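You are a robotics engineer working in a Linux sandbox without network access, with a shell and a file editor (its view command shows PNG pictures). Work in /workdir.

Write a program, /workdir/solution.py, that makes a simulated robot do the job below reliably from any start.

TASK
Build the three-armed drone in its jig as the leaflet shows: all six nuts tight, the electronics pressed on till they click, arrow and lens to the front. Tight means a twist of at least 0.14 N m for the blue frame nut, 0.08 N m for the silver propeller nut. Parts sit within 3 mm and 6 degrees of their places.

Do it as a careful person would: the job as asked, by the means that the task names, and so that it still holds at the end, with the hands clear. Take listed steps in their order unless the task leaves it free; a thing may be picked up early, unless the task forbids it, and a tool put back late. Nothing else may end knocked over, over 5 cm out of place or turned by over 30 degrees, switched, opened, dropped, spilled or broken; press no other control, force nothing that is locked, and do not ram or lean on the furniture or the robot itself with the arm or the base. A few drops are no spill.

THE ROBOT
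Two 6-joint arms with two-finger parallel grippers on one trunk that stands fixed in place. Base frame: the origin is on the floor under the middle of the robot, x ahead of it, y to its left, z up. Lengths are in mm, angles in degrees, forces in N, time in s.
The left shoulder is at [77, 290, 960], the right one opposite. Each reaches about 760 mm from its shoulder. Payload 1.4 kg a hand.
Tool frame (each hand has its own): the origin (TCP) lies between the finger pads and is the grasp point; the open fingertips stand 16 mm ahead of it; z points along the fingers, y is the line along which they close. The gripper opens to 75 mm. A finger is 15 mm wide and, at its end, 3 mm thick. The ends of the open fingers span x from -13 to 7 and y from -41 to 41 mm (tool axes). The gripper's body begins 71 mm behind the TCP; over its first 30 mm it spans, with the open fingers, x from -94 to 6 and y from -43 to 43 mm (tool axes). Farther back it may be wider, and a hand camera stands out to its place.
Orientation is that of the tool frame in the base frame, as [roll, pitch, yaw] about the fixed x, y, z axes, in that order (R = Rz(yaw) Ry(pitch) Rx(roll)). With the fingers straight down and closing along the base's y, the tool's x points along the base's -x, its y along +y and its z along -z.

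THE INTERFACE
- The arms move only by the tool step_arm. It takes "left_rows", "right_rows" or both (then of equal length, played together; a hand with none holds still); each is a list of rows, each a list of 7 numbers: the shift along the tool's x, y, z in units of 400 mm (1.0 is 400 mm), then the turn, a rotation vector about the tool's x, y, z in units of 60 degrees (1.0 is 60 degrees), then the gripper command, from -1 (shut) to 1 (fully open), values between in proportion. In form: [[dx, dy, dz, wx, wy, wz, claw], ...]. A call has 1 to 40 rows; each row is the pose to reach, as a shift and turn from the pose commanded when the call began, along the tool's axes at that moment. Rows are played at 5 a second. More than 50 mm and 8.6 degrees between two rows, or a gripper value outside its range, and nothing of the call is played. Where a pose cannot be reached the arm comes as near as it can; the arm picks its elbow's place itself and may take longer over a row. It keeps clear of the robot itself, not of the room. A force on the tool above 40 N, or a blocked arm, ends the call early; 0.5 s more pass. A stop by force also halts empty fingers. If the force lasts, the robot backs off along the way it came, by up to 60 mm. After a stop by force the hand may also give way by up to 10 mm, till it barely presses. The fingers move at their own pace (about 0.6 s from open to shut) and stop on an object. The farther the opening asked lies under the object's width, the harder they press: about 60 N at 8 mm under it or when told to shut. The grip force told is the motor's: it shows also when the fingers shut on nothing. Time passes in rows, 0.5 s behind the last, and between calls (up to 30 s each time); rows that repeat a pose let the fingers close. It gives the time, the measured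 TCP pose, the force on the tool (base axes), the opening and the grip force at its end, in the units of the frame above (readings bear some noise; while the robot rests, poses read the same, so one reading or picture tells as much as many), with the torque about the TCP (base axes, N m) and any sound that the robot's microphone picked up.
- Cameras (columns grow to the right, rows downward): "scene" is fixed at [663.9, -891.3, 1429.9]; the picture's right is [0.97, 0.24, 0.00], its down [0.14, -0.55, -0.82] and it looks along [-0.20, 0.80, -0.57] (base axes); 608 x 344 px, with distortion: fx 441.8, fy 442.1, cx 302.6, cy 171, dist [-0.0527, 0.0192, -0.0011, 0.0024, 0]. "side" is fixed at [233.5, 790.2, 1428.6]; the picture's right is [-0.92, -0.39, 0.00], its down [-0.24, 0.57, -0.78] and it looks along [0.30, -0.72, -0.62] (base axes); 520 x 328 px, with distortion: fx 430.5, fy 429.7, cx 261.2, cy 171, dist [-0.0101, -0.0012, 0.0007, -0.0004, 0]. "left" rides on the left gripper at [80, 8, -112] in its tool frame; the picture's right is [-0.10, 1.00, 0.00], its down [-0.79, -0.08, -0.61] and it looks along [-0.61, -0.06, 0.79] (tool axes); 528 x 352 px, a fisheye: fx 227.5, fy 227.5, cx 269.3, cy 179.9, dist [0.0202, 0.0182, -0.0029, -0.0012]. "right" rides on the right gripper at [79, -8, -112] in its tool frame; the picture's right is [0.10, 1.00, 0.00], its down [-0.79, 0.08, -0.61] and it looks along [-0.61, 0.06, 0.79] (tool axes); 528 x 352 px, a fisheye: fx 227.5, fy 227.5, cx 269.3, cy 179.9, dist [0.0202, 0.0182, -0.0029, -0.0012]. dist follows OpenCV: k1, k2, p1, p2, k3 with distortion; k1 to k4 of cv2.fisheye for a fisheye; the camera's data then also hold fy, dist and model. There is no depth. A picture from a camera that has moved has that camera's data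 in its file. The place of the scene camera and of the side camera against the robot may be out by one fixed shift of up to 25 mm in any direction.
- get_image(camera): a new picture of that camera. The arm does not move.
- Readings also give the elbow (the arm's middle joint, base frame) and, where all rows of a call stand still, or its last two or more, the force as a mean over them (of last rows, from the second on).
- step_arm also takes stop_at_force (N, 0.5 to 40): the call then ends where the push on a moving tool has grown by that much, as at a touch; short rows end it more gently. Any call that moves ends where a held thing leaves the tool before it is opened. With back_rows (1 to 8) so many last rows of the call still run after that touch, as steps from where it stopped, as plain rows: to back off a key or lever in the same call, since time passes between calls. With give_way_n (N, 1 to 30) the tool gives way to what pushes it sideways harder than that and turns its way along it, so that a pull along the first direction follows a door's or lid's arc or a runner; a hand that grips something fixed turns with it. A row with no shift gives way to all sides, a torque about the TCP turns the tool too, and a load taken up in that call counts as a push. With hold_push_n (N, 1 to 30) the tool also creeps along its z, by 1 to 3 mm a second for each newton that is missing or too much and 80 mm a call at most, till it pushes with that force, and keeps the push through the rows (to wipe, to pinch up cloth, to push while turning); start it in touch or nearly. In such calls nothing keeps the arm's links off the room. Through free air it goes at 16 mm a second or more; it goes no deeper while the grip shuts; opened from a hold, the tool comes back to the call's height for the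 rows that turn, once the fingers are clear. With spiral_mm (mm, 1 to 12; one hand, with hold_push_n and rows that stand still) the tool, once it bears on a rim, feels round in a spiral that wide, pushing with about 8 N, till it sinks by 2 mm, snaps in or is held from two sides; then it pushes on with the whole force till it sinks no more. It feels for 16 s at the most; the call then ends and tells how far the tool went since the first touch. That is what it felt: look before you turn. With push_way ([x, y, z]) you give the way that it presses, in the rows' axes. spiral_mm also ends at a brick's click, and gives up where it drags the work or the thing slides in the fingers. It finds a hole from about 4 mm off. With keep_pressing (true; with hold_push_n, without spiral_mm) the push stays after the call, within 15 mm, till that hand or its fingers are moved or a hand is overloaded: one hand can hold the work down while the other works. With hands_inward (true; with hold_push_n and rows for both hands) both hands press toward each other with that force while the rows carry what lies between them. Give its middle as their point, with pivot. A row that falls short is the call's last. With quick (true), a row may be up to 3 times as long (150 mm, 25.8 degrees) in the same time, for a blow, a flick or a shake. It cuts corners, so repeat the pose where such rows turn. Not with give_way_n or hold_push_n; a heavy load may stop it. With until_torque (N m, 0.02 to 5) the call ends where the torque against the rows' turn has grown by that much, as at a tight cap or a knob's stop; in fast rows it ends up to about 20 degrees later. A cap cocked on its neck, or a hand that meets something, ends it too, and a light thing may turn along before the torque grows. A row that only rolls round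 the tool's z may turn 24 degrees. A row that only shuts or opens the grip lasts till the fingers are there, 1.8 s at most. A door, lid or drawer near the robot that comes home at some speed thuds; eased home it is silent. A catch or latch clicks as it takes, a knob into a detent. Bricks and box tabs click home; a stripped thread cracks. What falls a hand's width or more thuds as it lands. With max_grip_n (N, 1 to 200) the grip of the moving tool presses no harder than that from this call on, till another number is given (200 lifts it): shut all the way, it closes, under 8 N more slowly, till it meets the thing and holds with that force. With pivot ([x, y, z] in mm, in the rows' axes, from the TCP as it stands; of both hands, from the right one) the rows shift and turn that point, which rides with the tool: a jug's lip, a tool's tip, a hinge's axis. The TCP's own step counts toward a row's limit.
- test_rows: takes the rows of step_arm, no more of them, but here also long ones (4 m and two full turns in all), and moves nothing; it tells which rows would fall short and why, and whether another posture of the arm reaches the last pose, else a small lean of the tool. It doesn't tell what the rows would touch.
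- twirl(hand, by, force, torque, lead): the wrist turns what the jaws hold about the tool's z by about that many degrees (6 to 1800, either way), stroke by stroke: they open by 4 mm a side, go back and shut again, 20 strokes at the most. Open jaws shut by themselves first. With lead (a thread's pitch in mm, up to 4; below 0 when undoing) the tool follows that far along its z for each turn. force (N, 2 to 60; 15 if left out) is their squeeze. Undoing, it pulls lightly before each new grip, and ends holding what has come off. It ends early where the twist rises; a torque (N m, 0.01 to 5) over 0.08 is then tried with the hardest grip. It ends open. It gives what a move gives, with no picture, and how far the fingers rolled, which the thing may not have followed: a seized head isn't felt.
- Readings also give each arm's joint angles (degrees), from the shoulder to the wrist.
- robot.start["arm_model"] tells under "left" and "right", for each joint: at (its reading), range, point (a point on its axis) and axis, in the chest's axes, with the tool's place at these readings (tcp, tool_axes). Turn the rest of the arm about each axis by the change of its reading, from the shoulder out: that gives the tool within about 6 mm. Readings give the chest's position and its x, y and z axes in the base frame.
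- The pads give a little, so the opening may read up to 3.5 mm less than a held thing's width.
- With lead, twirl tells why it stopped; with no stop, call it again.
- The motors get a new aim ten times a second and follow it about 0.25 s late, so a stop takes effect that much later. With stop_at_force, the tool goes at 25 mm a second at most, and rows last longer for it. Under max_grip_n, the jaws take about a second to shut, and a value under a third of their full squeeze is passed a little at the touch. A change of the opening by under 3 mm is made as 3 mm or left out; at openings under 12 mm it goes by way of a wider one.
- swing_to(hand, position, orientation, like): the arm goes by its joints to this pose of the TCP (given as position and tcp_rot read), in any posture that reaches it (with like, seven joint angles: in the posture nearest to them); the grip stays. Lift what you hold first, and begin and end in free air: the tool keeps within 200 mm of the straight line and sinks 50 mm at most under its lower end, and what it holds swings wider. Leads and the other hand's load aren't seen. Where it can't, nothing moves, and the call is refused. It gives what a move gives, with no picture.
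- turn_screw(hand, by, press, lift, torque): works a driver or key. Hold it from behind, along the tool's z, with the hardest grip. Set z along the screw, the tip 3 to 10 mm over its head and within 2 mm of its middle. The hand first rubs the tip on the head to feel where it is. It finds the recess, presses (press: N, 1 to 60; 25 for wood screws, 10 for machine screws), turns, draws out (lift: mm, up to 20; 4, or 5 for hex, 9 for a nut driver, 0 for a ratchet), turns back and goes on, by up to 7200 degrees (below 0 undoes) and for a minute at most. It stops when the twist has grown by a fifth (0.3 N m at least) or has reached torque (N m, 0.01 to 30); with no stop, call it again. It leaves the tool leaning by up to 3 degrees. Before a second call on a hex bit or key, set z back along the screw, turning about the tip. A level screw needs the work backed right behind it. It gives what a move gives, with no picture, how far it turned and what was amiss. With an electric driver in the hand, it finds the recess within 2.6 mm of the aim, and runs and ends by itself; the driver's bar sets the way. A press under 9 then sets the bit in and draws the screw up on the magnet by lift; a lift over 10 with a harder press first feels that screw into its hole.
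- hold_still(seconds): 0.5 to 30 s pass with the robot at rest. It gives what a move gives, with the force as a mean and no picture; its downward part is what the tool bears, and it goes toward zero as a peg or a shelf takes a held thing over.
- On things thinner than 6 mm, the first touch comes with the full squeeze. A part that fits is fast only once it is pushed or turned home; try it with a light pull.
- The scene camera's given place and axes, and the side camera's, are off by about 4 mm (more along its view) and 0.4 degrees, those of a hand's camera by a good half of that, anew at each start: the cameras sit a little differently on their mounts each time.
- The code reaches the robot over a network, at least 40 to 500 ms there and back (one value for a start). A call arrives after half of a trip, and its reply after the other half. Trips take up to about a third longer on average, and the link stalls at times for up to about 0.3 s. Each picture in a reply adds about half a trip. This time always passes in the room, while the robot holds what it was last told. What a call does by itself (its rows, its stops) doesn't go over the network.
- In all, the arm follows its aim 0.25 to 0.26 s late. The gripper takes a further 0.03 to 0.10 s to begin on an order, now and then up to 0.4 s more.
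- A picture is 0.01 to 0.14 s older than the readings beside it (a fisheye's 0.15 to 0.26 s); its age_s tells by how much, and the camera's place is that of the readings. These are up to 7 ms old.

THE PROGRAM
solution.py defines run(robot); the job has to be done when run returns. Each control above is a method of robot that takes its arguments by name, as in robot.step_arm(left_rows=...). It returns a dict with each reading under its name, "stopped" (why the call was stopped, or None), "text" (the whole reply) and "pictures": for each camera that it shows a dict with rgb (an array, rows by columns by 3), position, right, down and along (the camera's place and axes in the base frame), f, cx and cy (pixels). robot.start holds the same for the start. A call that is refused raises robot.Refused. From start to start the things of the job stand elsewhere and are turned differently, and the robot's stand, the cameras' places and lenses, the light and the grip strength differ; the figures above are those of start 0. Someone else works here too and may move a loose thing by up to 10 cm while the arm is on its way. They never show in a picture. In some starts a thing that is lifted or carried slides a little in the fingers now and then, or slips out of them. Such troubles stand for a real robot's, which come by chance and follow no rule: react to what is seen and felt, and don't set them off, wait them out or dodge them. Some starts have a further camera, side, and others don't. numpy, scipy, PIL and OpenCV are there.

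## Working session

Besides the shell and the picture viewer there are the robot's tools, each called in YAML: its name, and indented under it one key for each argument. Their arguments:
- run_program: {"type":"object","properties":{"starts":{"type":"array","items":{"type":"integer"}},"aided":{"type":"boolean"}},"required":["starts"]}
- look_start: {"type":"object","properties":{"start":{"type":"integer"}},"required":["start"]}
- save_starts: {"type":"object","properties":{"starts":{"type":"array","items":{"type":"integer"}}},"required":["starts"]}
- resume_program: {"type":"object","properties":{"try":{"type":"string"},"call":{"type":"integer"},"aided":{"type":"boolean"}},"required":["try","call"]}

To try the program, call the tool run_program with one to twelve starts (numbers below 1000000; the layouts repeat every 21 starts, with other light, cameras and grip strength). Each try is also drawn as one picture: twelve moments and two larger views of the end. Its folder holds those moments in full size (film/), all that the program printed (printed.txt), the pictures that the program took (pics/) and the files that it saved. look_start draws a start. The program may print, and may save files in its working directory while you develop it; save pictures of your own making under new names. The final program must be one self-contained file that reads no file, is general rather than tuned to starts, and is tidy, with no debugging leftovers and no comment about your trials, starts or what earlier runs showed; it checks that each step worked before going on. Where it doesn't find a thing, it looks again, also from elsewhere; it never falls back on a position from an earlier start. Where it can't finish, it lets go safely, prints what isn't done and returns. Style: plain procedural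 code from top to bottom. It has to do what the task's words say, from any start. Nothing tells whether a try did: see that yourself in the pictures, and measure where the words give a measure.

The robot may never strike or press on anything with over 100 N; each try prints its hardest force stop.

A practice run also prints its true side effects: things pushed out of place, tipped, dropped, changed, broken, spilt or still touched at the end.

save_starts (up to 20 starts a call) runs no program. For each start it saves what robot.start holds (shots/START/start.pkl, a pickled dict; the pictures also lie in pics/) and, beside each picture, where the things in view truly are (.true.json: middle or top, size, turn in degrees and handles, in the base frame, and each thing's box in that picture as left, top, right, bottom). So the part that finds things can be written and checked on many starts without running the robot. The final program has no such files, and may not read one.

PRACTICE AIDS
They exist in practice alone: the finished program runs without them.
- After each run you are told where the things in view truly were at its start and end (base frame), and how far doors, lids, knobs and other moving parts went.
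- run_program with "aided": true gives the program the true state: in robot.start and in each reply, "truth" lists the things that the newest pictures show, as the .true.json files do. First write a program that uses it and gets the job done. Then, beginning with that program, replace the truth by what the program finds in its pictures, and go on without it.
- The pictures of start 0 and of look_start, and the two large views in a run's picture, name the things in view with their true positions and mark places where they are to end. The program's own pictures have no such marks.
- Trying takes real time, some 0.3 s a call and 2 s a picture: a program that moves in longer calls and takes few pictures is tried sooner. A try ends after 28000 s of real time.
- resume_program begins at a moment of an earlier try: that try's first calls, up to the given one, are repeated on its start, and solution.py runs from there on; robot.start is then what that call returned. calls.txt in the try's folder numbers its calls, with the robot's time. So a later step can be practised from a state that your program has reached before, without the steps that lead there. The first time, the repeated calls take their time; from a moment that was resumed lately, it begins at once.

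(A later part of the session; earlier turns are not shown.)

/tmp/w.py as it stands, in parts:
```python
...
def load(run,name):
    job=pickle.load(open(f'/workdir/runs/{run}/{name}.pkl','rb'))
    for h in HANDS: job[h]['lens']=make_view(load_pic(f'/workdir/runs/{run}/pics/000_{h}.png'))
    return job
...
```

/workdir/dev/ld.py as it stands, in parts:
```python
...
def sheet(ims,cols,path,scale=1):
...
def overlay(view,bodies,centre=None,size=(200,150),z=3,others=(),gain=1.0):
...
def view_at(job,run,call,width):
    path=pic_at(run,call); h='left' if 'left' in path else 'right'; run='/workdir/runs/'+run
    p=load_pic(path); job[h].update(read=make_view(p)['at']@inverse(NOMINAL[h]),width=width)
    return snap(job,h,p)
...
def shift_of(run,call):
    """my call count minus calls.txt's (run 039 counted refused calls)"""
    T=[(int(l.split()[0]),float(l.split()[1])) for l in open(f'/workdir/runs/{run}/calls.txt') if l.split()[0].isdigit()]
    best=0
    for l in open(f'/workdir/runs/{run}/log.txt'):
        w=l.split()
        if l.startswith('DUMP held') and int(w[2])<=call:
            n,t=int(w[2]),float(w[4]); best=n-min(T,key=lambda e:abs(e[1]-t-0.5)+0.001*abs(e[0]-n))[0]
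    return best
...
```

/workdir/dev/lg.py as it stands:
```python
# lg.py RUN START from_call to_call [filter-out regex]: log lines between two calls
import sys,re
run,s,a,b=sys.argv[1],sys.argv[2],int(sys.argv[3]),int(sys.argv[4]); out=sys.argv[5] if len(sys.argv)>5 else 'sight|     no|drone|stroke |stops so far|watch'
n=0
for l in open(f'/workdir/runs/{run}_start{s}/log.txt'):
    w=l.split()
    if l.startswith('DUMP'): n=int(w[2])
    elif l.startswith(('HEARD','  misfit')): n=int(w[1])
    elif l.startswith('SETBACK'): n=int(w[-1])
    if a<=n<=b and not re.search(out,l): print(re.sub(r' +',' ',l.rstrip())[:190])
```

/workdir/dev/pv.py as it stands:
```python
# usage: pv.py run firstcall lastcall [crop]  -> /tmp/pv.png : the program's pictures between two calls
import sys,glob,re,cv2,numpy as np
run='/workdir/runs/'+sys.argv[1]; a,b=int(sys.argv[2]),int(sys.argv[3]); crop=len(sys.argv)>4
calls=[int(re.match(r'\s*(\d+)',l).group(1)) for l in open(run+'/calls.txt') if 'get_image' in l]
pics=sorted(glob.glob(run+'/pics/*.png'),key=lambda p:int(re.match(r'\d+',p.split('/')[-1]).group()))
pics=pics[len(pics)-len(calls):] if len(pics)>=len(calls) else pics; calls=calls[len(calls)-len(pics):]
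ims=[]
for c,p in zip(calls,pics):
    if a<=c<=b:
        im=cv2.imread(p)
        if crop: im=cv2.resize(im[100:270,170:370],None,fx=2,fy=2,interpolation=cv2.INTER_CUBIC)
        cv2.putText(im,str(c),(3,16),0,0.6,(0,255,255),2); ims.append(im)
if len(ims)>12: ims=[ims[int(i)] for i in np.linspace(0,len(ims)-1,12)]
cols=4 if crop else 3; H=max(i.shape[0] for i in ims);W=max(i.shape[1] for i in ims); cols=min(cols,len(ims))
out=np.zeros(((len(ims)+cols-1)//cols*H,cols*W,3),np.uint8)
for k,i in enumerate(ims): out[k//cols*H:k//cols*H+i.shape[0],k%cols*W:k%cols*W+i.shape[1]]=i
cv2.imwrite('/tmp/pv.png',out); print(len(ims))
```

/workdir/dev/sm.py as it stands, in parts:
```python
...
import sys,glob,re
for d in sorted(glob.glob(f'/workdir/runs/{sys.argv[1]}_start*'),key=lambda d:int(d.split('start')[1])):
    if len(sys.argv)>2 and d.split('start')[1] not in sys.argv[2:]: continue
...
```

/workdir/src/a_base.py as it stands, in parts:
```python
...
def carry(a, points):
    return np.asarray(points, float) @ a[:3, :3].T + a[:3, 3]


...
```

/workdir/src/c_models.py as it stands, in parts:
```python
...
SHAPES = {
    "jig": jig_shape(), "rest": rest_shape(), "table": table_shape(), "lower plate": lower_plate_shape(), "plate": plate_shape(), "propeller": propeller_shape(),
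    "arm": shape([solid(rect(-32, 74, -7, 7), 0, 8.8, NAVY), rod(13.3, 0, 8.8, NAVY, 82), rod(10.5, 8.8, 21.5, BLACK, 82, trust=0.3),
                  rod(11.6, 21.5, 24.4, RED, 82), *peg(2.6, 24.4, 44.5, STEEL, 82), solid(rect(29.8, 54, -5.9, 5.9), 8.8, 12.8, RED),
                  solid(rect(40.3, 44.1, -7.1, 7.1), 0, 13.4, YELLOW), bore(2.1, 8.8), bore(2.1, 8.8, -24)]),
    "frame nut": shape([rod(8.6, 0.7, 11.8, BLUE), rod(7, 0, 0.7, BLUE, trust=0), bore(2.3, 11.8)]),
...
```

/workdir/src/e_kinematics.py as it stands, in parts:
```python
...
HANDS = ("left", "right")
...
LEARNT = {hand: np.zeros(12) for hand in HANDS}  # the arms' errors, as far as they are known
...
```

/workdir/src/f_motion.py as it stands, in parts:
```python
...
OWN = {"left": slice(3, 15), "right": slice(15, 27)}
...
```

```bash
cd /workdir; python dev/pv.py 046_start3 536 640; python dev/lg.py 046 3 607 643 'xxx' | grep -n "sight\|drone\|take\|SETB" | cut -c1-150 | head -20
```

```text
12
3: sight [0.19] [1029.] [-0.03 0.27 -1.1 0.02 -0.63 -0.13]
4:take battery left (1, 180, 52, 7.5) 0.14 [0. 0. 0. 0. 0. 0.] [668.77 127.35 741.16]
6:SETBACK the battery is not where it was 610
7: sight [0.69] [589.] [-1.47 0.01 0.4 -0.25 0.23 -0.59]
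14: sight [0.54] [1031.] [-2.97 -1.12 1.66 -0.62 0.42 -0.7 ]
15:take battery left (1, 0, 52, 7.5) 0.75 [-0.24 1.13 0.26 0.45 0.28 1.72] [669.63 127.96 741.01]
23: sight [0.31] [901.] [ 1.15 0.75 0.17 0.03 -0.47 -0.14]
31: sight [0.36] [516.] [ 0.23 -0.14 0.24 0.03 0.12 -0.09]
32:take battery right (0, 270, 10, 7.5) 0.69 [ 0.94 0.88 -0.69 -0.16 0.4 -0.36] [ 397.53 -155.5 741.58]
42: sight [0.24 0.31] [1319. 1086.] [ 0.98 -0.31 0.18 -0.12 0.14 0.1 ] [ 0.45 0.39 0.36 0.08 -0.04 0.53]
43: sight [0.52 0.47] [1400. 1014.] [ -2.5 -5.19 -11.44 -2.05 0.1 5. ] [-14.18 -12.84 -11.98 -0.35 0.33 4.79]
48: drone [ 0.26 -0.12 0.01 0.13 0.21 -1.6 ]
```

View /tmp/pv.png

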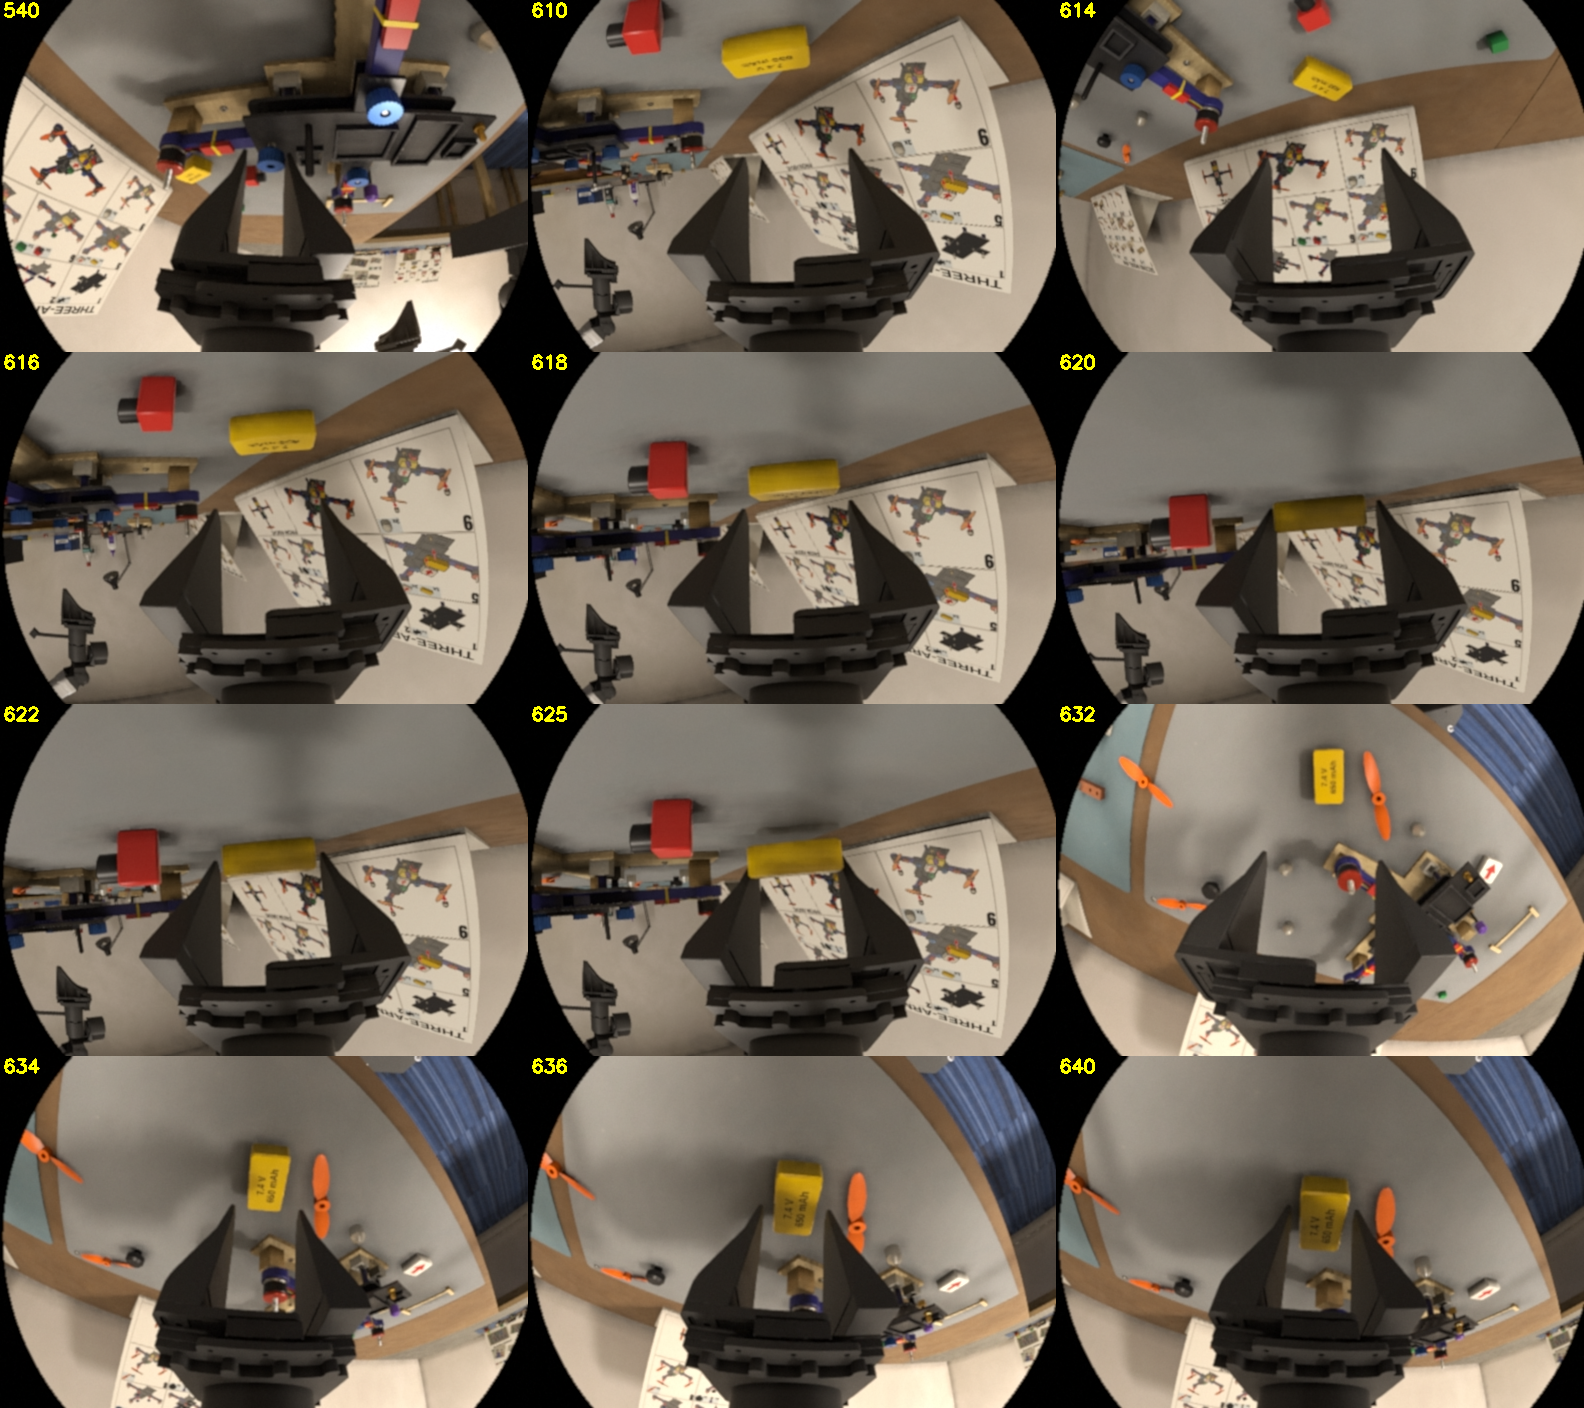

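```bash
cd /workdir; cat > /tmp/a.py <<'E'
exec(open('/workdir/dev/ld.py').read())
job=pickle.load(open('/workdir/runs/046_start3/seat7_607.pkl','rb')); LEARNT.update({h:job['model'][OWN[h]] for h in HANDS})
ims=[]
for c,w in ((610,68),(614,75),(616,68),(632,75)):
    v=view_at(job,'046_start3',c,w)
    B=[(SHAPES['jig'],job['jig'])]+[(SHAPES[p['kind']],p['at']) for p in job['parts'] if p['state']=='fitted']
    cen=carry(job['jig'],[70,0,30]) if c!=632 else carry(job['jig'],[0,-40,30])
    ims.append(overlay(v,B,cen,(200,130),4,v['near']))
sheet(ims,2,'/tmp/a.png')
E
python /tmp/a.py
```

```text
(no output)
```

View /tmp/a.png

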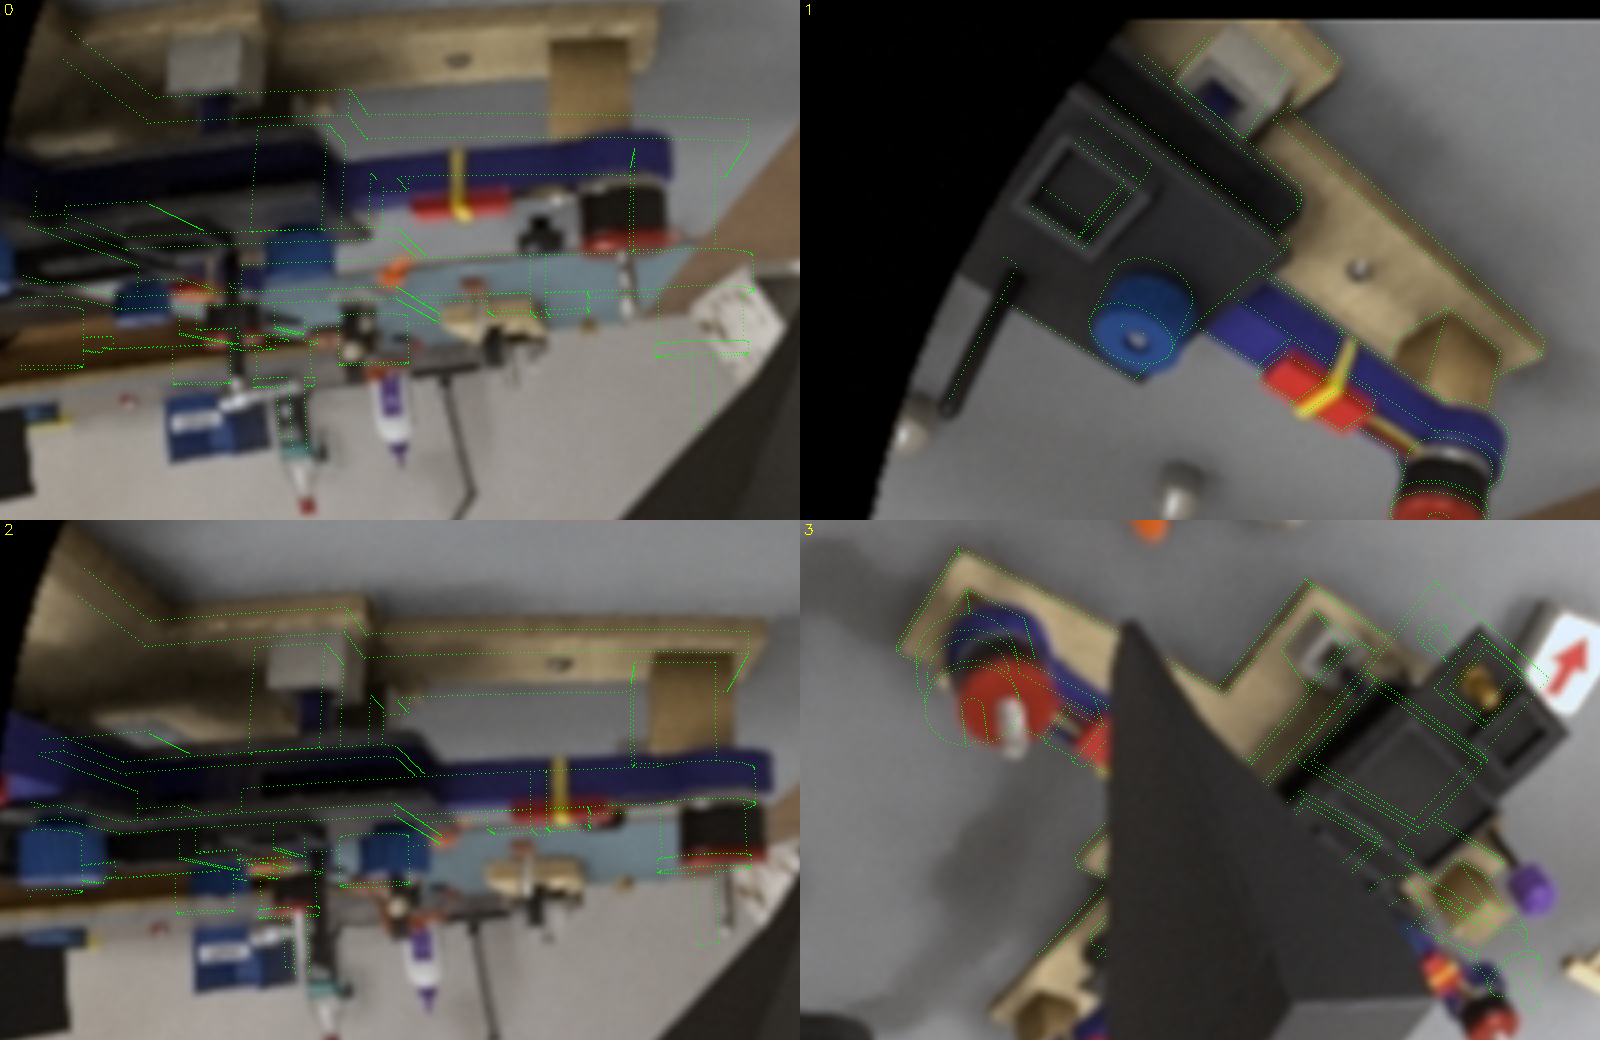

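```bash
cd /workdir; cat > dev/st.py <<'E'
# st.py RUN: per tightening: pitch, stroke length, first and last command offsets, errors after going back
import sys,glob,re,numpy as np
np.set_printoptions(suppress=True,precision=1,linewidth=200)
def vec(s): return np.array(s.split(),float)
R=[]
for d in sorted(glob.glob(f'/workdir/runs/{sys.argv[1]}_start*'),key=lambda d:int(d.split('start')[1])):
    cur=None
    for l in open(d+'/log.txt'):
        if l.startswith('DUMP rest'): name=l.split()[1]
        if l.startswith('stroke'): cur=dict(head=l.split()[1:],b=[],c=[],s=[],T=[])
        elif cur and l.startswith('  back'): a=re.findall(r'\[(.*?)\]',l); cur['b'].append(vec(a[0])); cur['c'].append(vec(a[1]))
        elif cur and l.startswith('  stroke'): a=re.findall(r'\[(.*?)\]',l); cur['s'].append(vec(a[2])[:3]); cur['T'].append(vec(a[0]))
        elif cur and l.startswith(('TIGHT','SETBACK')):
            if len(cur['b'])>3:
                b=np.array(cur['b']); c=np.array(cur['c']); T=np.array(cur['T'])
                R.append((float(cur['head'][2]),'%s %s %s %s p%s n%d'%(d.split('start')[1],name[4:],cur['head'][0][0],cur['head'][1],cur['head'][2],len(T))+' c0 %s cN %s sd %s Txy %.2f %s'%(c[0],c[-3:].mean(0),b[2:].std(0),np.sqrt((T[:,:2]**2).sum(1).mean()),l[:5])))
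            cur=None
for r in sorted(R): print(re.sub(' +',' ',r[1]))
E
python dev/st.py 046 | awk 'NR%3==0 || NR>38'
```

```text
11 17 r 195 p0.0 n15 c0 [-0.8 -0.3 -3.5] cN [-0.3 1.1 2.4] sd [0.3 0.4 1. ] Txy 0.07 TIGHT
27 16 l 195 p0.0 n14 c0 [ 0.6 2. -3.2] cN [0.5 1.6 2.6] sd [0.6 0.5 0.8] Txy 0.07 TIGHT
39 16 l 195 p0.0 n17 c0 [-1.8 0.5 -2.9] cN [-1.1 0.6 -0.2] sd [0.8 0.6 0.5] Txy 0.06 TIGHT
39 5 l 195 p0.0 n17 c0 [-1.2 0. -3.7] cN [0.7 0.3 2.1] sd [0.5 0.8 0.9] Txy 0.14 TIGHT
11 16 l 195 p5.0 n22 c0 [-0.3 0.4 -3.1] cN [1.7 1.3 3. ] sd [0.7 0.6 0.8] Txy 0.05 TIGHT
12 4 l 195 p5.0 n16 c0 [-0.6 0.2 -2.9] cN [2.6 0.5 3.3] sd [0.8 0.6 0.8] Txy 0.12 TIGHT
16 4 l 195 p5.0 n16 c0 [ 0. 2.1 -4.4] cN [2. 1.6 3.8] sd [0.9 0.8 1.2] Txy 0.16 TIGHT
27 4 l 195 p5.0 n16 c0 [ 0.3 0.3 -3.5] cN [1.6 1.1 2.8] sd [1.3 0.6 1.1] Txy 0.16 TIGHT
10 16 l 195 p10.0 n23 c0 [ 0.8 2.2 -3.4] cN [0.5 1.8 1.6] sd [0.5 0.5 1. ] Txy 0.07 SETBA
12 5 r 195 p10.0 n20 c0 [-1.1 0.8 -3.9] cN [-0.9 0.9 2.2] sd [1.1 1. 1.3] Txy 0.15 TIGHT
19 5 r 195 p10.0 n18 c0 [ 0.2 0.5 -3.7] cN [0.3 0.8 2.2] sd [1. 0.6 1. ] Txy 0.12 TIGHT
38 4 l 195 p10.0 n18 c0 [ 1.1 2.4 -2.9] cN [0.9 2. 1.6] sd [0.7 0.7 1.1] Txy 0.16 TIGHT
39 6 l 190 p15.0 n17 c0 [-1. 0.6 -3.7] cN [-0.4 -0.6 -0.8] sd [0.7 0.8 0.6] Txy 0.16 TIGHT
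10 6 r 135 p20.0 n22 c0 [ 0.8 -0.5 -2.9] cN [-0.4 -0.4 -2.6] sd [0.5 0.4 0.5] Txy 0.26 TIGHT
12 6 l 75 p20.0 n37 c0 [ 0.1 0.4 -4.6] cN [-1.8 0.1 -3.4] sd [0.6 0.6 0.8] Txy 0.17 TIGHT
7 6 l 120 p20.0 n25 c0 [ 0.3 0.2 -3. ] cN [-2.5 -0.1 -3.3] sd [0.8 0.9 1.2] Txy 0.23 TIGHT
11 6 r 105 p25.0 n28 c0 [ 0.2 -0.3 -3.5] cN [ 1. -1.1 -2. ] sd [0.5 0.6 0.8] Txy 0.20 TIGHT
15 6 r 100 p25.0 n32 c0 [-1.3 1.7 -4.3] cN [-6. -3.6 -6. ] sd [0.4 1.1 0.4] Txy 0.24 TIGHT
38 5 l 145 p25.0 n20 c0 [ 0.6 0.6 -3. ] cN [-0. -0.2 -2.1] sd [0.6 0.4 0.7] Txy 0.14 TIGHT
16 6 r 90 p30.0 n33 c0 [-0.1 0.6 -3.4] cN [-1.9 -2.1 -3.2] sd [0.5 0.8 0.6] Txy 0.16 TIGHT
19 6 r 90 p30.0 n30 c0 [-0.5 1. -4.2] cN [-5.1 -3.8 -6. ] sd [0.6 1. 0.5] Txy 0.23 TIGHT
27 6 r 80 p30.0 n36 c0 [-2.4 0.5 -4.7] cN [-3.5 -2.4 -6. ] sd [0.8 1.2 0.8] Txy 0.29 TIGHT
3 6 r 85 p30.0 n32 c0 [-0.7 1.1 -4.4] cN [-6. -5.2 -6. ] sd [0.5 0.9 0.5] Txy 0.25 TIGHT
38 6 l 60 p35.0 n44 c0 [-0.8 1.1 -5.2] cN [ 3. -0.9 5. ] sd [1. 0.8 1.3] Txy 0.14 TIGHT
10 18 r 110 p50.0 n28 c0 [ 0.1 -0.2 -3.6] cN [-1. -0.1 -2.3] sd [0.6 0.9 0.4] Txy 0.07 TIGHT
11 18 r 105 p55.0 n24 c0 [-0.5 -0.7 -4.5] cN [ 0.7 -0.5 -1.4] sd [0.6 0.9 0.6] Txy 0.05 TIGHT
15 18 r 105 p55.0 n37 c0 [-0.7 -1.2 -5. ] cN [ 1.2 -1.1 -1. ] sd [0.7 0.9 0.8] Txy 0.05 TIGHT
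27 18 l 105 p55.0 n28 c0 [-0.4 1.6 -5.8] cN [-1.5 -0.3 -4.1] sd [0.9 2.6 4. ] Txy 0.08 TIGHT
7 18 l 115 p55.0 n26 c0 [-1.1 0.3 -6.4] cN [-2.1 -0.7 -5.3] sd [1.4 1. 2.4] Txy 0.07 TIGHT
```

```bash
cd /workdir; python dev/sm.py 046 11 12 15 16 19 27 | grep -v "^ [4-6]@\|^ TIME" | cut -c1-600 | grep "==\|!\|^ [789]@\|^ 1[0-2]@"
```

```text
== 046_start11  hard prop nut R1(stage) hard battery R-20(stage){5,330,52,5.5} hard prop nut R5(stage)
 1@128 t284: arm R4 [!arm is not where it was 131] arm R4......... ck0.82
 2@177 t372: arm L-2........... ADRIFT.......... [!arm does not go onto its seat 255] arm L-1....... ck0.75
 7@565 t1176: battery R5...pppppppppp. ck0.77 TOPppppp <snap 617>p
 8@619 t1272: controller R0...pppppppppp. ck0.9 TOPppppp <snap 672>p
 9@674 t1377: camera L4..pppp <snap 703>p ck0.64
 10@710 t1452: receiver L3~....ppppppp <blocked 746>p....ppppppp <blocked 772>p. ck0.76 TOPpppp <snap 791>p
 11@793 t1596: antenna L1....pppp <snap 825>p ck0.72
 12@832 t1662: GPS L3........pppp <snap 875>p ck0.82
== 046_start12  hard prop nut R2(stage) hard prop nut L-1(stage) hard frame nut R5(stage) [!frame nut is not where it was 82]
 7@453 t949: battery L4..pppp <snap 479>p ck0.68
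 8@484 t1004: controller L1...pppppppppp. ck0.9 TOPppppp <snap 539>p
 9@541 t1102: camera L5.~...pppppppppp. ck0.55 TOPpppp <snap 606>p
 10@610 t1237: receiver L4~....ppppppppp <blocked 648>p......ppppppppp <blocked 686>p.........ppppppppp <blocked 733>p. [!receiver does not go onto its seat 738] receiver L0....ppppppppp <blocked 791>p.....ppppppppp <blocked 823>p....ppppppppp <blocked 851>p......~..ppppppppp <blocked 897>p. [!receiver does not go onto its seat 902] receiver L1...ppppppppp <blocked 946>p. ck0.69 TOPppppppppp <blocked 970>p TOPppppppppp <blocked 988>p TOPpppppppppp TOPpppppppppp TOPpppppppppp
 11@1047 t1991: antenna L1.....pppp <snap 1086>p ck0.7
 12@1093 t2067: GPS L3.....pppp <snap 1127>p ck0.8
 16@1249 t2363: prop nut L4 <left the tool 1260> [!propeller nut slipped out of fingers 1262] prop nut L2... tip1.39. stroke L195 2200 free 0.03 [ 0.01 0.02 -0.08 0.17 0.2 ] ck0.86
 18@1383 t2695: prop nut L5(stage) [!propeller nut is not where it was 1390] prop nut L-4 [!propeller nut is not where it was 1400] prop nut L-6 [!propeller nut is not where it was 1408] prop nut L-5 [!propeller nut is not where it was 1418] prop nut L0(stage) [!propeller nut is not where it was 1428]
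== 046_start15  hard prop nut R-9(stage){0,45,52,5.5}
 0@59 t137: arm R0...................... [!arm does not go onto its seat 138] arm R0~...... ck0.69
 7@523 t1144: battery L4~....pppppppppp. ck0.72 TOPppppp <snap 579>p
 8@581 t1259: controller L-4(stage) controller R4...pppppppppp. ck0.9 TOPpppp <snap 649>p
 9@651 t1410: camera R5....pppppppppp. ck0.61 TOPpppp <snap 716>p
 10@720 t1558: receiver L3.~.~..pppppppp <blocked 757>p............~..... [!receiver does not go onto its seat 826] receiver R2~...~~....~.~.~..~......~..pppppppp <blocked 934>p~. [!receiver does not go onto its seat 939] ADRIFT receiver L-2....pppppp <blocked 985>p..........~..~..pppppp <blocked 1052>p. [!receiver does not go onto its seat 1057] receiver L3.~.~..pppppp <blocked 1107>p.~......~.pppppppp <blocked 1150>p~..~. [!receiver does not go onto its seat 1165] receiver L-2.~.~..pppppppp <blocked 1211>p. ck0.34 ck0.56 TOPpppppp <blocked 1234>p TOPpppppp <blocked 1249>p TOPpppppppppp TOPpp
 11@1309 t2693: antenna L1....ppp <snap 1341>p ck0.72
 12@1348 t2770: GPS L3.....pppp <snap 1382>p ck0.75
== 046_start16  hard prop nut R-12(stage){0,15,52,4}
 3@170 t334: plate L1 [!plate is not where it was 173] plate L3.... ck0.74
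 7@440 t907: battery L-6 [!battery is not where it was 449] battery L-10(stage){2,270,52,7.5} battery L5~..~.ppp <snap 500>p ck0.78
 8@505 t1027: controller L5(stage) controller L4..pppppppppp. ck0.89 TOPppppp <snap 574>p
 9@576 t1156: camera R3.~..pppp <snap 610>p ck0.56
 10@617 t1229: receiver L3....ppppppppp <blocked 655>p~....pppppppp <blocked 682>p....pppppppp <blocked 709>p....pppppppp <blocked 736>p.....pppppppp <blocked 766>p. [!receiver does not go onto its seat 771] receiver L3~...~....~.......... [!receiver does not go onto its seat 861] receiver L3....ppppppppp <blocked 906>p.~...ppppppppp <blocked 934>p.....pppppppp <blocked 964>p.........pppppppp <blocked 1010>p. [!receiver does not go onto its seat 1015] receiver L3.~...pppppppp <blocked 1059>p....pppppppp <blocked 1086>p....pppppppp <blocked 1113>p.....pppppppp <blocked 1143>p.~....ppppppp <bloc
== 046_start19  hard prop nut L-9(stage){0,15,50,4} hard prop nut R2(stage)
 0@143 t304: arm R2(stage) arm L3 [!arm is not where it was 162] arm L3.... ck0.69
 7@515 t1105: battery L5...pppp <snap 545>p <pop 546>. ck0.68 ck0.86 TOPpppp <snap 564>p
 8@566 t1204: controller L4(stage) controller R4...ppppppppp <blocked 620>p. ck0.86 TOPppppp <snap 640>p
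 9@642 t1352: camera L5...pppp <snap 675>p ck0.71
 10@682 t1435: receiver L-5(stage) receiver L4~...ppppppppp <blocked 734>p. ck0.64 TOPpppp <snap 753>p
 11@755 t1577: antenna L3....pppp <snap 789>p ck0.71
 12@796 t1654: GPS R3.........pppp <snap 842>p ck0.81
 13@847 t1743: prop L-2 REFUSED~. REFUSED. REFUSED. REFUSED. REFUSED. REFUSED. REFUSED. REFUSED. REFUSED. REFUSED. REFUSED. <blocked 898>........... [!propeller does not go onto its seat 940] <blocked 941> prop L-2 REFUSED REFUSED. REFUSED. REFUSED. REFUSED. REFUSED. REFUSED. REFUSED. REFUSED. REFUSED. REFUSED. REFUSED. REFUSED REFUSED REFUSED. REFUSED. REFUSED. REFUSED. REFUSED. REFUSED. REFUSED.. REFUSED. REFUSED. REFUSED. [!propeller does not go onto its seat 1032] prop L-2 REFUSED~. REFUSED. REFUSED. REFUSED. REFUSED. REFUSED. REFUSED. REFUSED. REFUSED. REFUSED. REFUSED. REFUSED REFUSED RE
== 046_start27  hard COMB hard prop nut R2(stage) hard camera L4(stage) hard COMB
 7@535 t1143: battery L4....pppppppppp. ck0.65 TOPpppp <snap 590>p
 8@592 t1246: controller L4(stage) controller L4....pppppppppp. ck0.96 TOPpppp <snap 663>p
 9@665 t1378: camera R5...pppp <snap 702>p <pop 706> ck0.59 TOP <blocked 718>pppp <snap 725>p
 10@729 t1508: receiver R2~................ [!receiver does not go onto its seat 809] receiver R2~~....pppp <blocked 851>p.....pppp <blocked 877>p. ck0.54 TOPppppppppp <blocked 901>p TOPppppppppp <blocked 919>p TOPpppppppppp TOPpppppppppp TOPpppppppppp
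 11@978 t1952: antenna L2....pppp <snap 1014>p ck0.68
 12@1021 t2024: GPS L3.....pppp <snap 1055>p ck0.8
```

```bash
cd /workdir; grep -n "POCKETS\|\"receiver\"" src/c_models.py src/h_planning.py | cut -c1-250; sed -n '/^def plate_shape/,/^$/p' src/c_models.py | cut -c1-200; python dev/lg.py 046 16 617 771 'sight|     no|drone|watch|stops so|press [0-9] |press 1|depth' | cut -c1-170 | head -60
```

```text
src/c_models.py:7:SYMMETRY = {"frame nut": 24, "battery": 2, "receiver": 2, "antenna": 24, "GPS": 24, "propeller": 2, "propeller nut": 24}
src/c_models.py:8:KIT = {"arm": 3, "plate": 1, "propeller": 3, "battery": 1, "controller": 1, "camera": 1, "frame nut": 3, "receiver": 1,
src/c_models.py:13:POCKETS = {"camera": (-76, 6, 8, 9.5), "battery": (-42, 0, 14, 27), "controller": (2, 0, 17, 17),
src/c_models.py:14:           "receiver": (38, 15, 7, 9)}
src/c_models.py:62:    for x, y, a, b in POCKETS.values():
src/c_models.py:89:    "receiver": shape([solid(rect(-6.8, 6.8, -8.8, 8.8), 0, 14, GREEN)]),
src/c_models.py:97:        "GPS": [(0, 54, 0), (0, 90, 0), (0, 180, 0)], "battery": [(0, 90, 0), (90, 0, 0)], "receiver": [(90, 0, 0)],
src/h_planning.py:19:    "receiver": [((0, 0, 10), 18, ALONG, 0), ((0, 0, 10), 14, ACROSS, 0), ((0, 0, 10), 23, ANY, ROUGH)],
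def plate_shape():
    solids = [solid(rect(-89.9, 75.9, -29.9, 29.9), 0, 2.5, CARBON), solid(rect(-11.9, 11.9, -55.9, 55.9), 0, 2.5, CARBON),
              *peg(2, 2.5, 36, BLACK, 38, -19, 1), rod(4.2, 2.5, 6, BRASS, -78, -21), rod(2.5, 6, 14.5, BRASS, -78, -21)]
    solids += [bore(2.5, 2.5, x, y, 0.3) for x, y in STUDS]
    for x, y, a, b in POCKETS.values():
        a, b = a + 0.5, b + 0.5
        solids += [solid(side, 2.5, 7, (84, 84, 88), trust=0.3) for side in (
            rect(x - a - 1.8, x - a, y - b - 1.8, y + b + 1.8), rect(x + a, x + a + 1.8, y - b - 1.8, y + b + 1.8),
            rect(x - a, x + a, y - b - 1.8, y - b), rect(x - a, x + a, y + b, y + b + 1.8))]
    return shape(solids)

DUMP seat10 617 t 1229.6
PLAN receiver left 3.24 True (0, 180, 28, 7.5) [514.07 38.74]
take receiver left (0, 180, 28, 7.5) 0.86 [-0.76 -1.58 -0.02 -0.14 -0.07 1.98] [515.21 191.97 741.95]
 TRUTH motor arm [ 1.02 75.69 52. ] [128.0, 27.0, 44.0] 88.18 {'tilt': 0, 'foot_top_z': [773.0, 817.0]}
 miss [-1.66 0.86 -1.47] 0.77 None 2.32
 miss [-0.29 1.96 2.39] 0.71 0.09 2.38
 miss [-0.02 -0.43 -0.32] 0.75 0.09 2.38
 width 16.9 [-0.22 -0.04 0.48 -0.59 -0.04 -1.55]
 held [-0.81 -0.07 -0.57 0.03 -0.31 -0.01] 0.86
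DUMP held10 629 t 1250.0
 corner [np.float64(5.0), np.float64(3.3), np.float64(5.0), np.float64(5.0)] [ 1.02 0.98 -0. ]
 held [ 0.15 0.03 -0.39 0.16 -0.51 -0.09] 0.73
 misfit 634 [ -0.77 -1.17 -10.01 -0.18 1.04 0.08] F [0.3 0.4 0.6] lag [0.95 1.39 4.57] at [37.22 14.31 56.28]
 held [-0.05 -0.12 0.08 0.17 -0.41 -0.17] 0.75
 misfit 637 [-1.4 0.63 -8.85 0.29 0.5 -0.19] F [0.5 0.3 0.2] lag [2.48 1.09 4.89] at [37.84 12.62 55.04]
 held [ 0.01 0. -0.11 0.12 -0.2 -0.08] 0.74
 misfit 640 [ 0.76 -0.32 -7.91 0.06 -0.07 -0.04] F [ 0. -0.5 0.8] lag [1.48 1.48 4.19] at [35.73 13.63 54.08]
 held [-0.27 0.08 0.3 0.09 0.08 -0.04] 0.67
 misfit 645 [-0.99 -0.39 -2.05 0.02 0.76 -0.15] F [-0.8 0.6 4.1] lag [ 9.6 -9.89 17.38] at [39.79 15.68 46.04]
 press 20 [-3.73 -0.58 -5.2 0.07 1.2 -0.23] [-1.2 0. 18.8]
 press 23 [-4.84 -0.77 -6.16 0.07 1.39 -0.33] [-0.6 1.4 21.8]
 press 26 [-7.53 -2.04 -8.47 0.25 1.89 -0.53] [ 1. -0.5 25. ]
 press 29 [ -8.29 0.25 -13.77 0.42 2.39 -0.43] [ 0.1 -0.1 27. ]
 press 32 [-0.27 -1.59 1.19 -0.08 -0. -0.05] [-1.4 0.5 0.7]
 unloaded [-0.3 -0.8 0.02 -0.18 0.2 0.01] [-2.5 1.4 1.9]
 slid [ 0.98 0.32 -1.35 0.28 4.87 0.21] 0.85
 held [ 0.92 -0.07 -1.26 0.24 4.94 0.13] 0.85
 misfit 660 [ 0.32 -0.16 -2.42 0.25 -4.41 0.05] F [-2.5 1.4 1.9] lag [ 6.05 -4.13 9.51] at [38.45 15.52 46.6 ]
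 corner [np.float64(5.0), np.float64(5.0), np.float64(5.0), np.float64(5.0)] [ 0.99 -1.01 -0.01]
 held [-0.54 0.17 0.84 -0.11 0.19 0.1 ] 0.84
 misfit 665 [-1.52 -2.18 -6.84 -0.4 -0.2 0.25] F [0.9 0.6 0.2] lag [0.13 1.33 2.33] at [38.05 19.17 53.21]
 held [ 0.04 -0.19 -0.14 0.03 -0.11 0.06] 0.65
 misfit 668 [ 0.4 0.46 -7.83 -0.32 0.11 0.02] F [ 1.2 -0.6 -0.4] lag [0.21 0.73 2.02] at [36.04 16.48 54.22]
 held [-0.31 -0.09 0.36 0.02 0.11 0.03] 0.66
 misfit 673 [-0.82 0.55 -2.33 0.06 0.74 -0.07] F [-0.9 -0.1 5.4] lag [11.2 -4.67 17.7 ] at [39.54 14.12 46.42]
 press 20 [-4.86 0.34 -6.18 0.14 1.2 -0.27] [-0.5 1. 19.3]
 press 23 [-6.29 1.44 -8.31 0.31 1.49 -0.16] [ 0.5 -1. 22.2]
 press 26 [-6.4 1.44 -8.95 0.39 1.89 -0.2 ] [-0.7 -0.6 24.9]
 press 29 [ 0.7 0.49 0.77 -0.07 -0.2 0.24] [-1.3 1.1 2.8]
 unloaded [ 0.1 0.29 0.39 -0.08 -0.1 0.14] [0.9 0.3 2.4]
 held [ 0.08 0.6 -0.08 0. -0.01 0.12] 0.66
 misfit 687 [-0.69 -0.06 -2.42 0.09 0.74 -0.08] F [0.9 0.3 2.4] lag [ 7.25 -3.34 10.59] at [39.35 14.55 46.66]
 corner [np.float64(5.0), np.float64(5.0), np.float64(5.0), np.float64(5.0)] [-0.99 1.01 0. ]
 held [ 0.58 -0.28 -0.32 -0. -0.08 -0.01] 0.82
 misfit 692 [-2.64 -0.22 -9.88 -0.23 0.61 0.05] F [0. 0.4 0.6] lag [1.67 0.95 4.11] at [41.91 13.51 56.06]
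 held [-0.56 -0.17 0.14 0.02 -0.65 0.04] 0.7
 misfit 695 [-0.35 -0.03 -8.4 -0.25 0.58 0.01] F [-0.3 -0.7 0.7] lag [1.24 1.23 3.7 ] at [39.42 13.37 54.55]
 held [ 0.01 -0.06 0.13 -0. 0.22 0.1 ] 0.81
 misfit 700 [ 0.04 -0.28 -2.46 0.44 -0.48 -0.18] F [ 0.3 -0.1 3.5] lag [ 15.9 -10.97 21.28] at [37.67 15.72 46.65]
 press 20 [-3.74 -0.37 -5.04 0.05 1. -0.33] [ 0.3 0.5 18.9]
 press 23 [-5.55 0.34 -7.44 0.38 1.5 -0.32] [ 0.1 0. 21.7]
 press 26 [ -5.99 1.93 -10.07 0.54 1.9 -0.22] [ 1.8 0.3 23.9]
 press 29 [ 2.62 -0.4 1.3 0.02 -0.6 0.09] [-0.5 0.7 1.3]
 unloaded [ 2.8 0.68 1.11 -0.07 -0.5 0.14] [-1. 0.4 1.5]
 held [ 0.24 -0.03 -0.41 0.06 0.13 0.06] 0.76
 misfit 714 [-0.27 -0. -2.61 0.46 -0.22 -0.33] F [-1. 0.4 1.5] lag [ 9.79 -2.9 11.12] at [38.89 15.32 46.85]
 corner [np.float64(5.0), np.float64(5.0), np.float64(5.0), np.float64(5.0)] [ 1.01 0.99 -0.01]
 held [ 0.06 -0.08 -0.02 0.03 0.07 -0.06] 0.65
 misfit 719 [ -1.15 -0.92 -10.02 0.04 -0.22 -0.08] F [ 1. -1.5 -0.9] lag [1.72 1.92 4.45] at [37.39 15.04 56.36]
 held [ 0.08 -0.07 -0.02 0.05 0.23 -0.03] 0.69
```

```bash
cd /workdir; python dev/pv.py 046_start16 617 660 crop
```

```text
12
```

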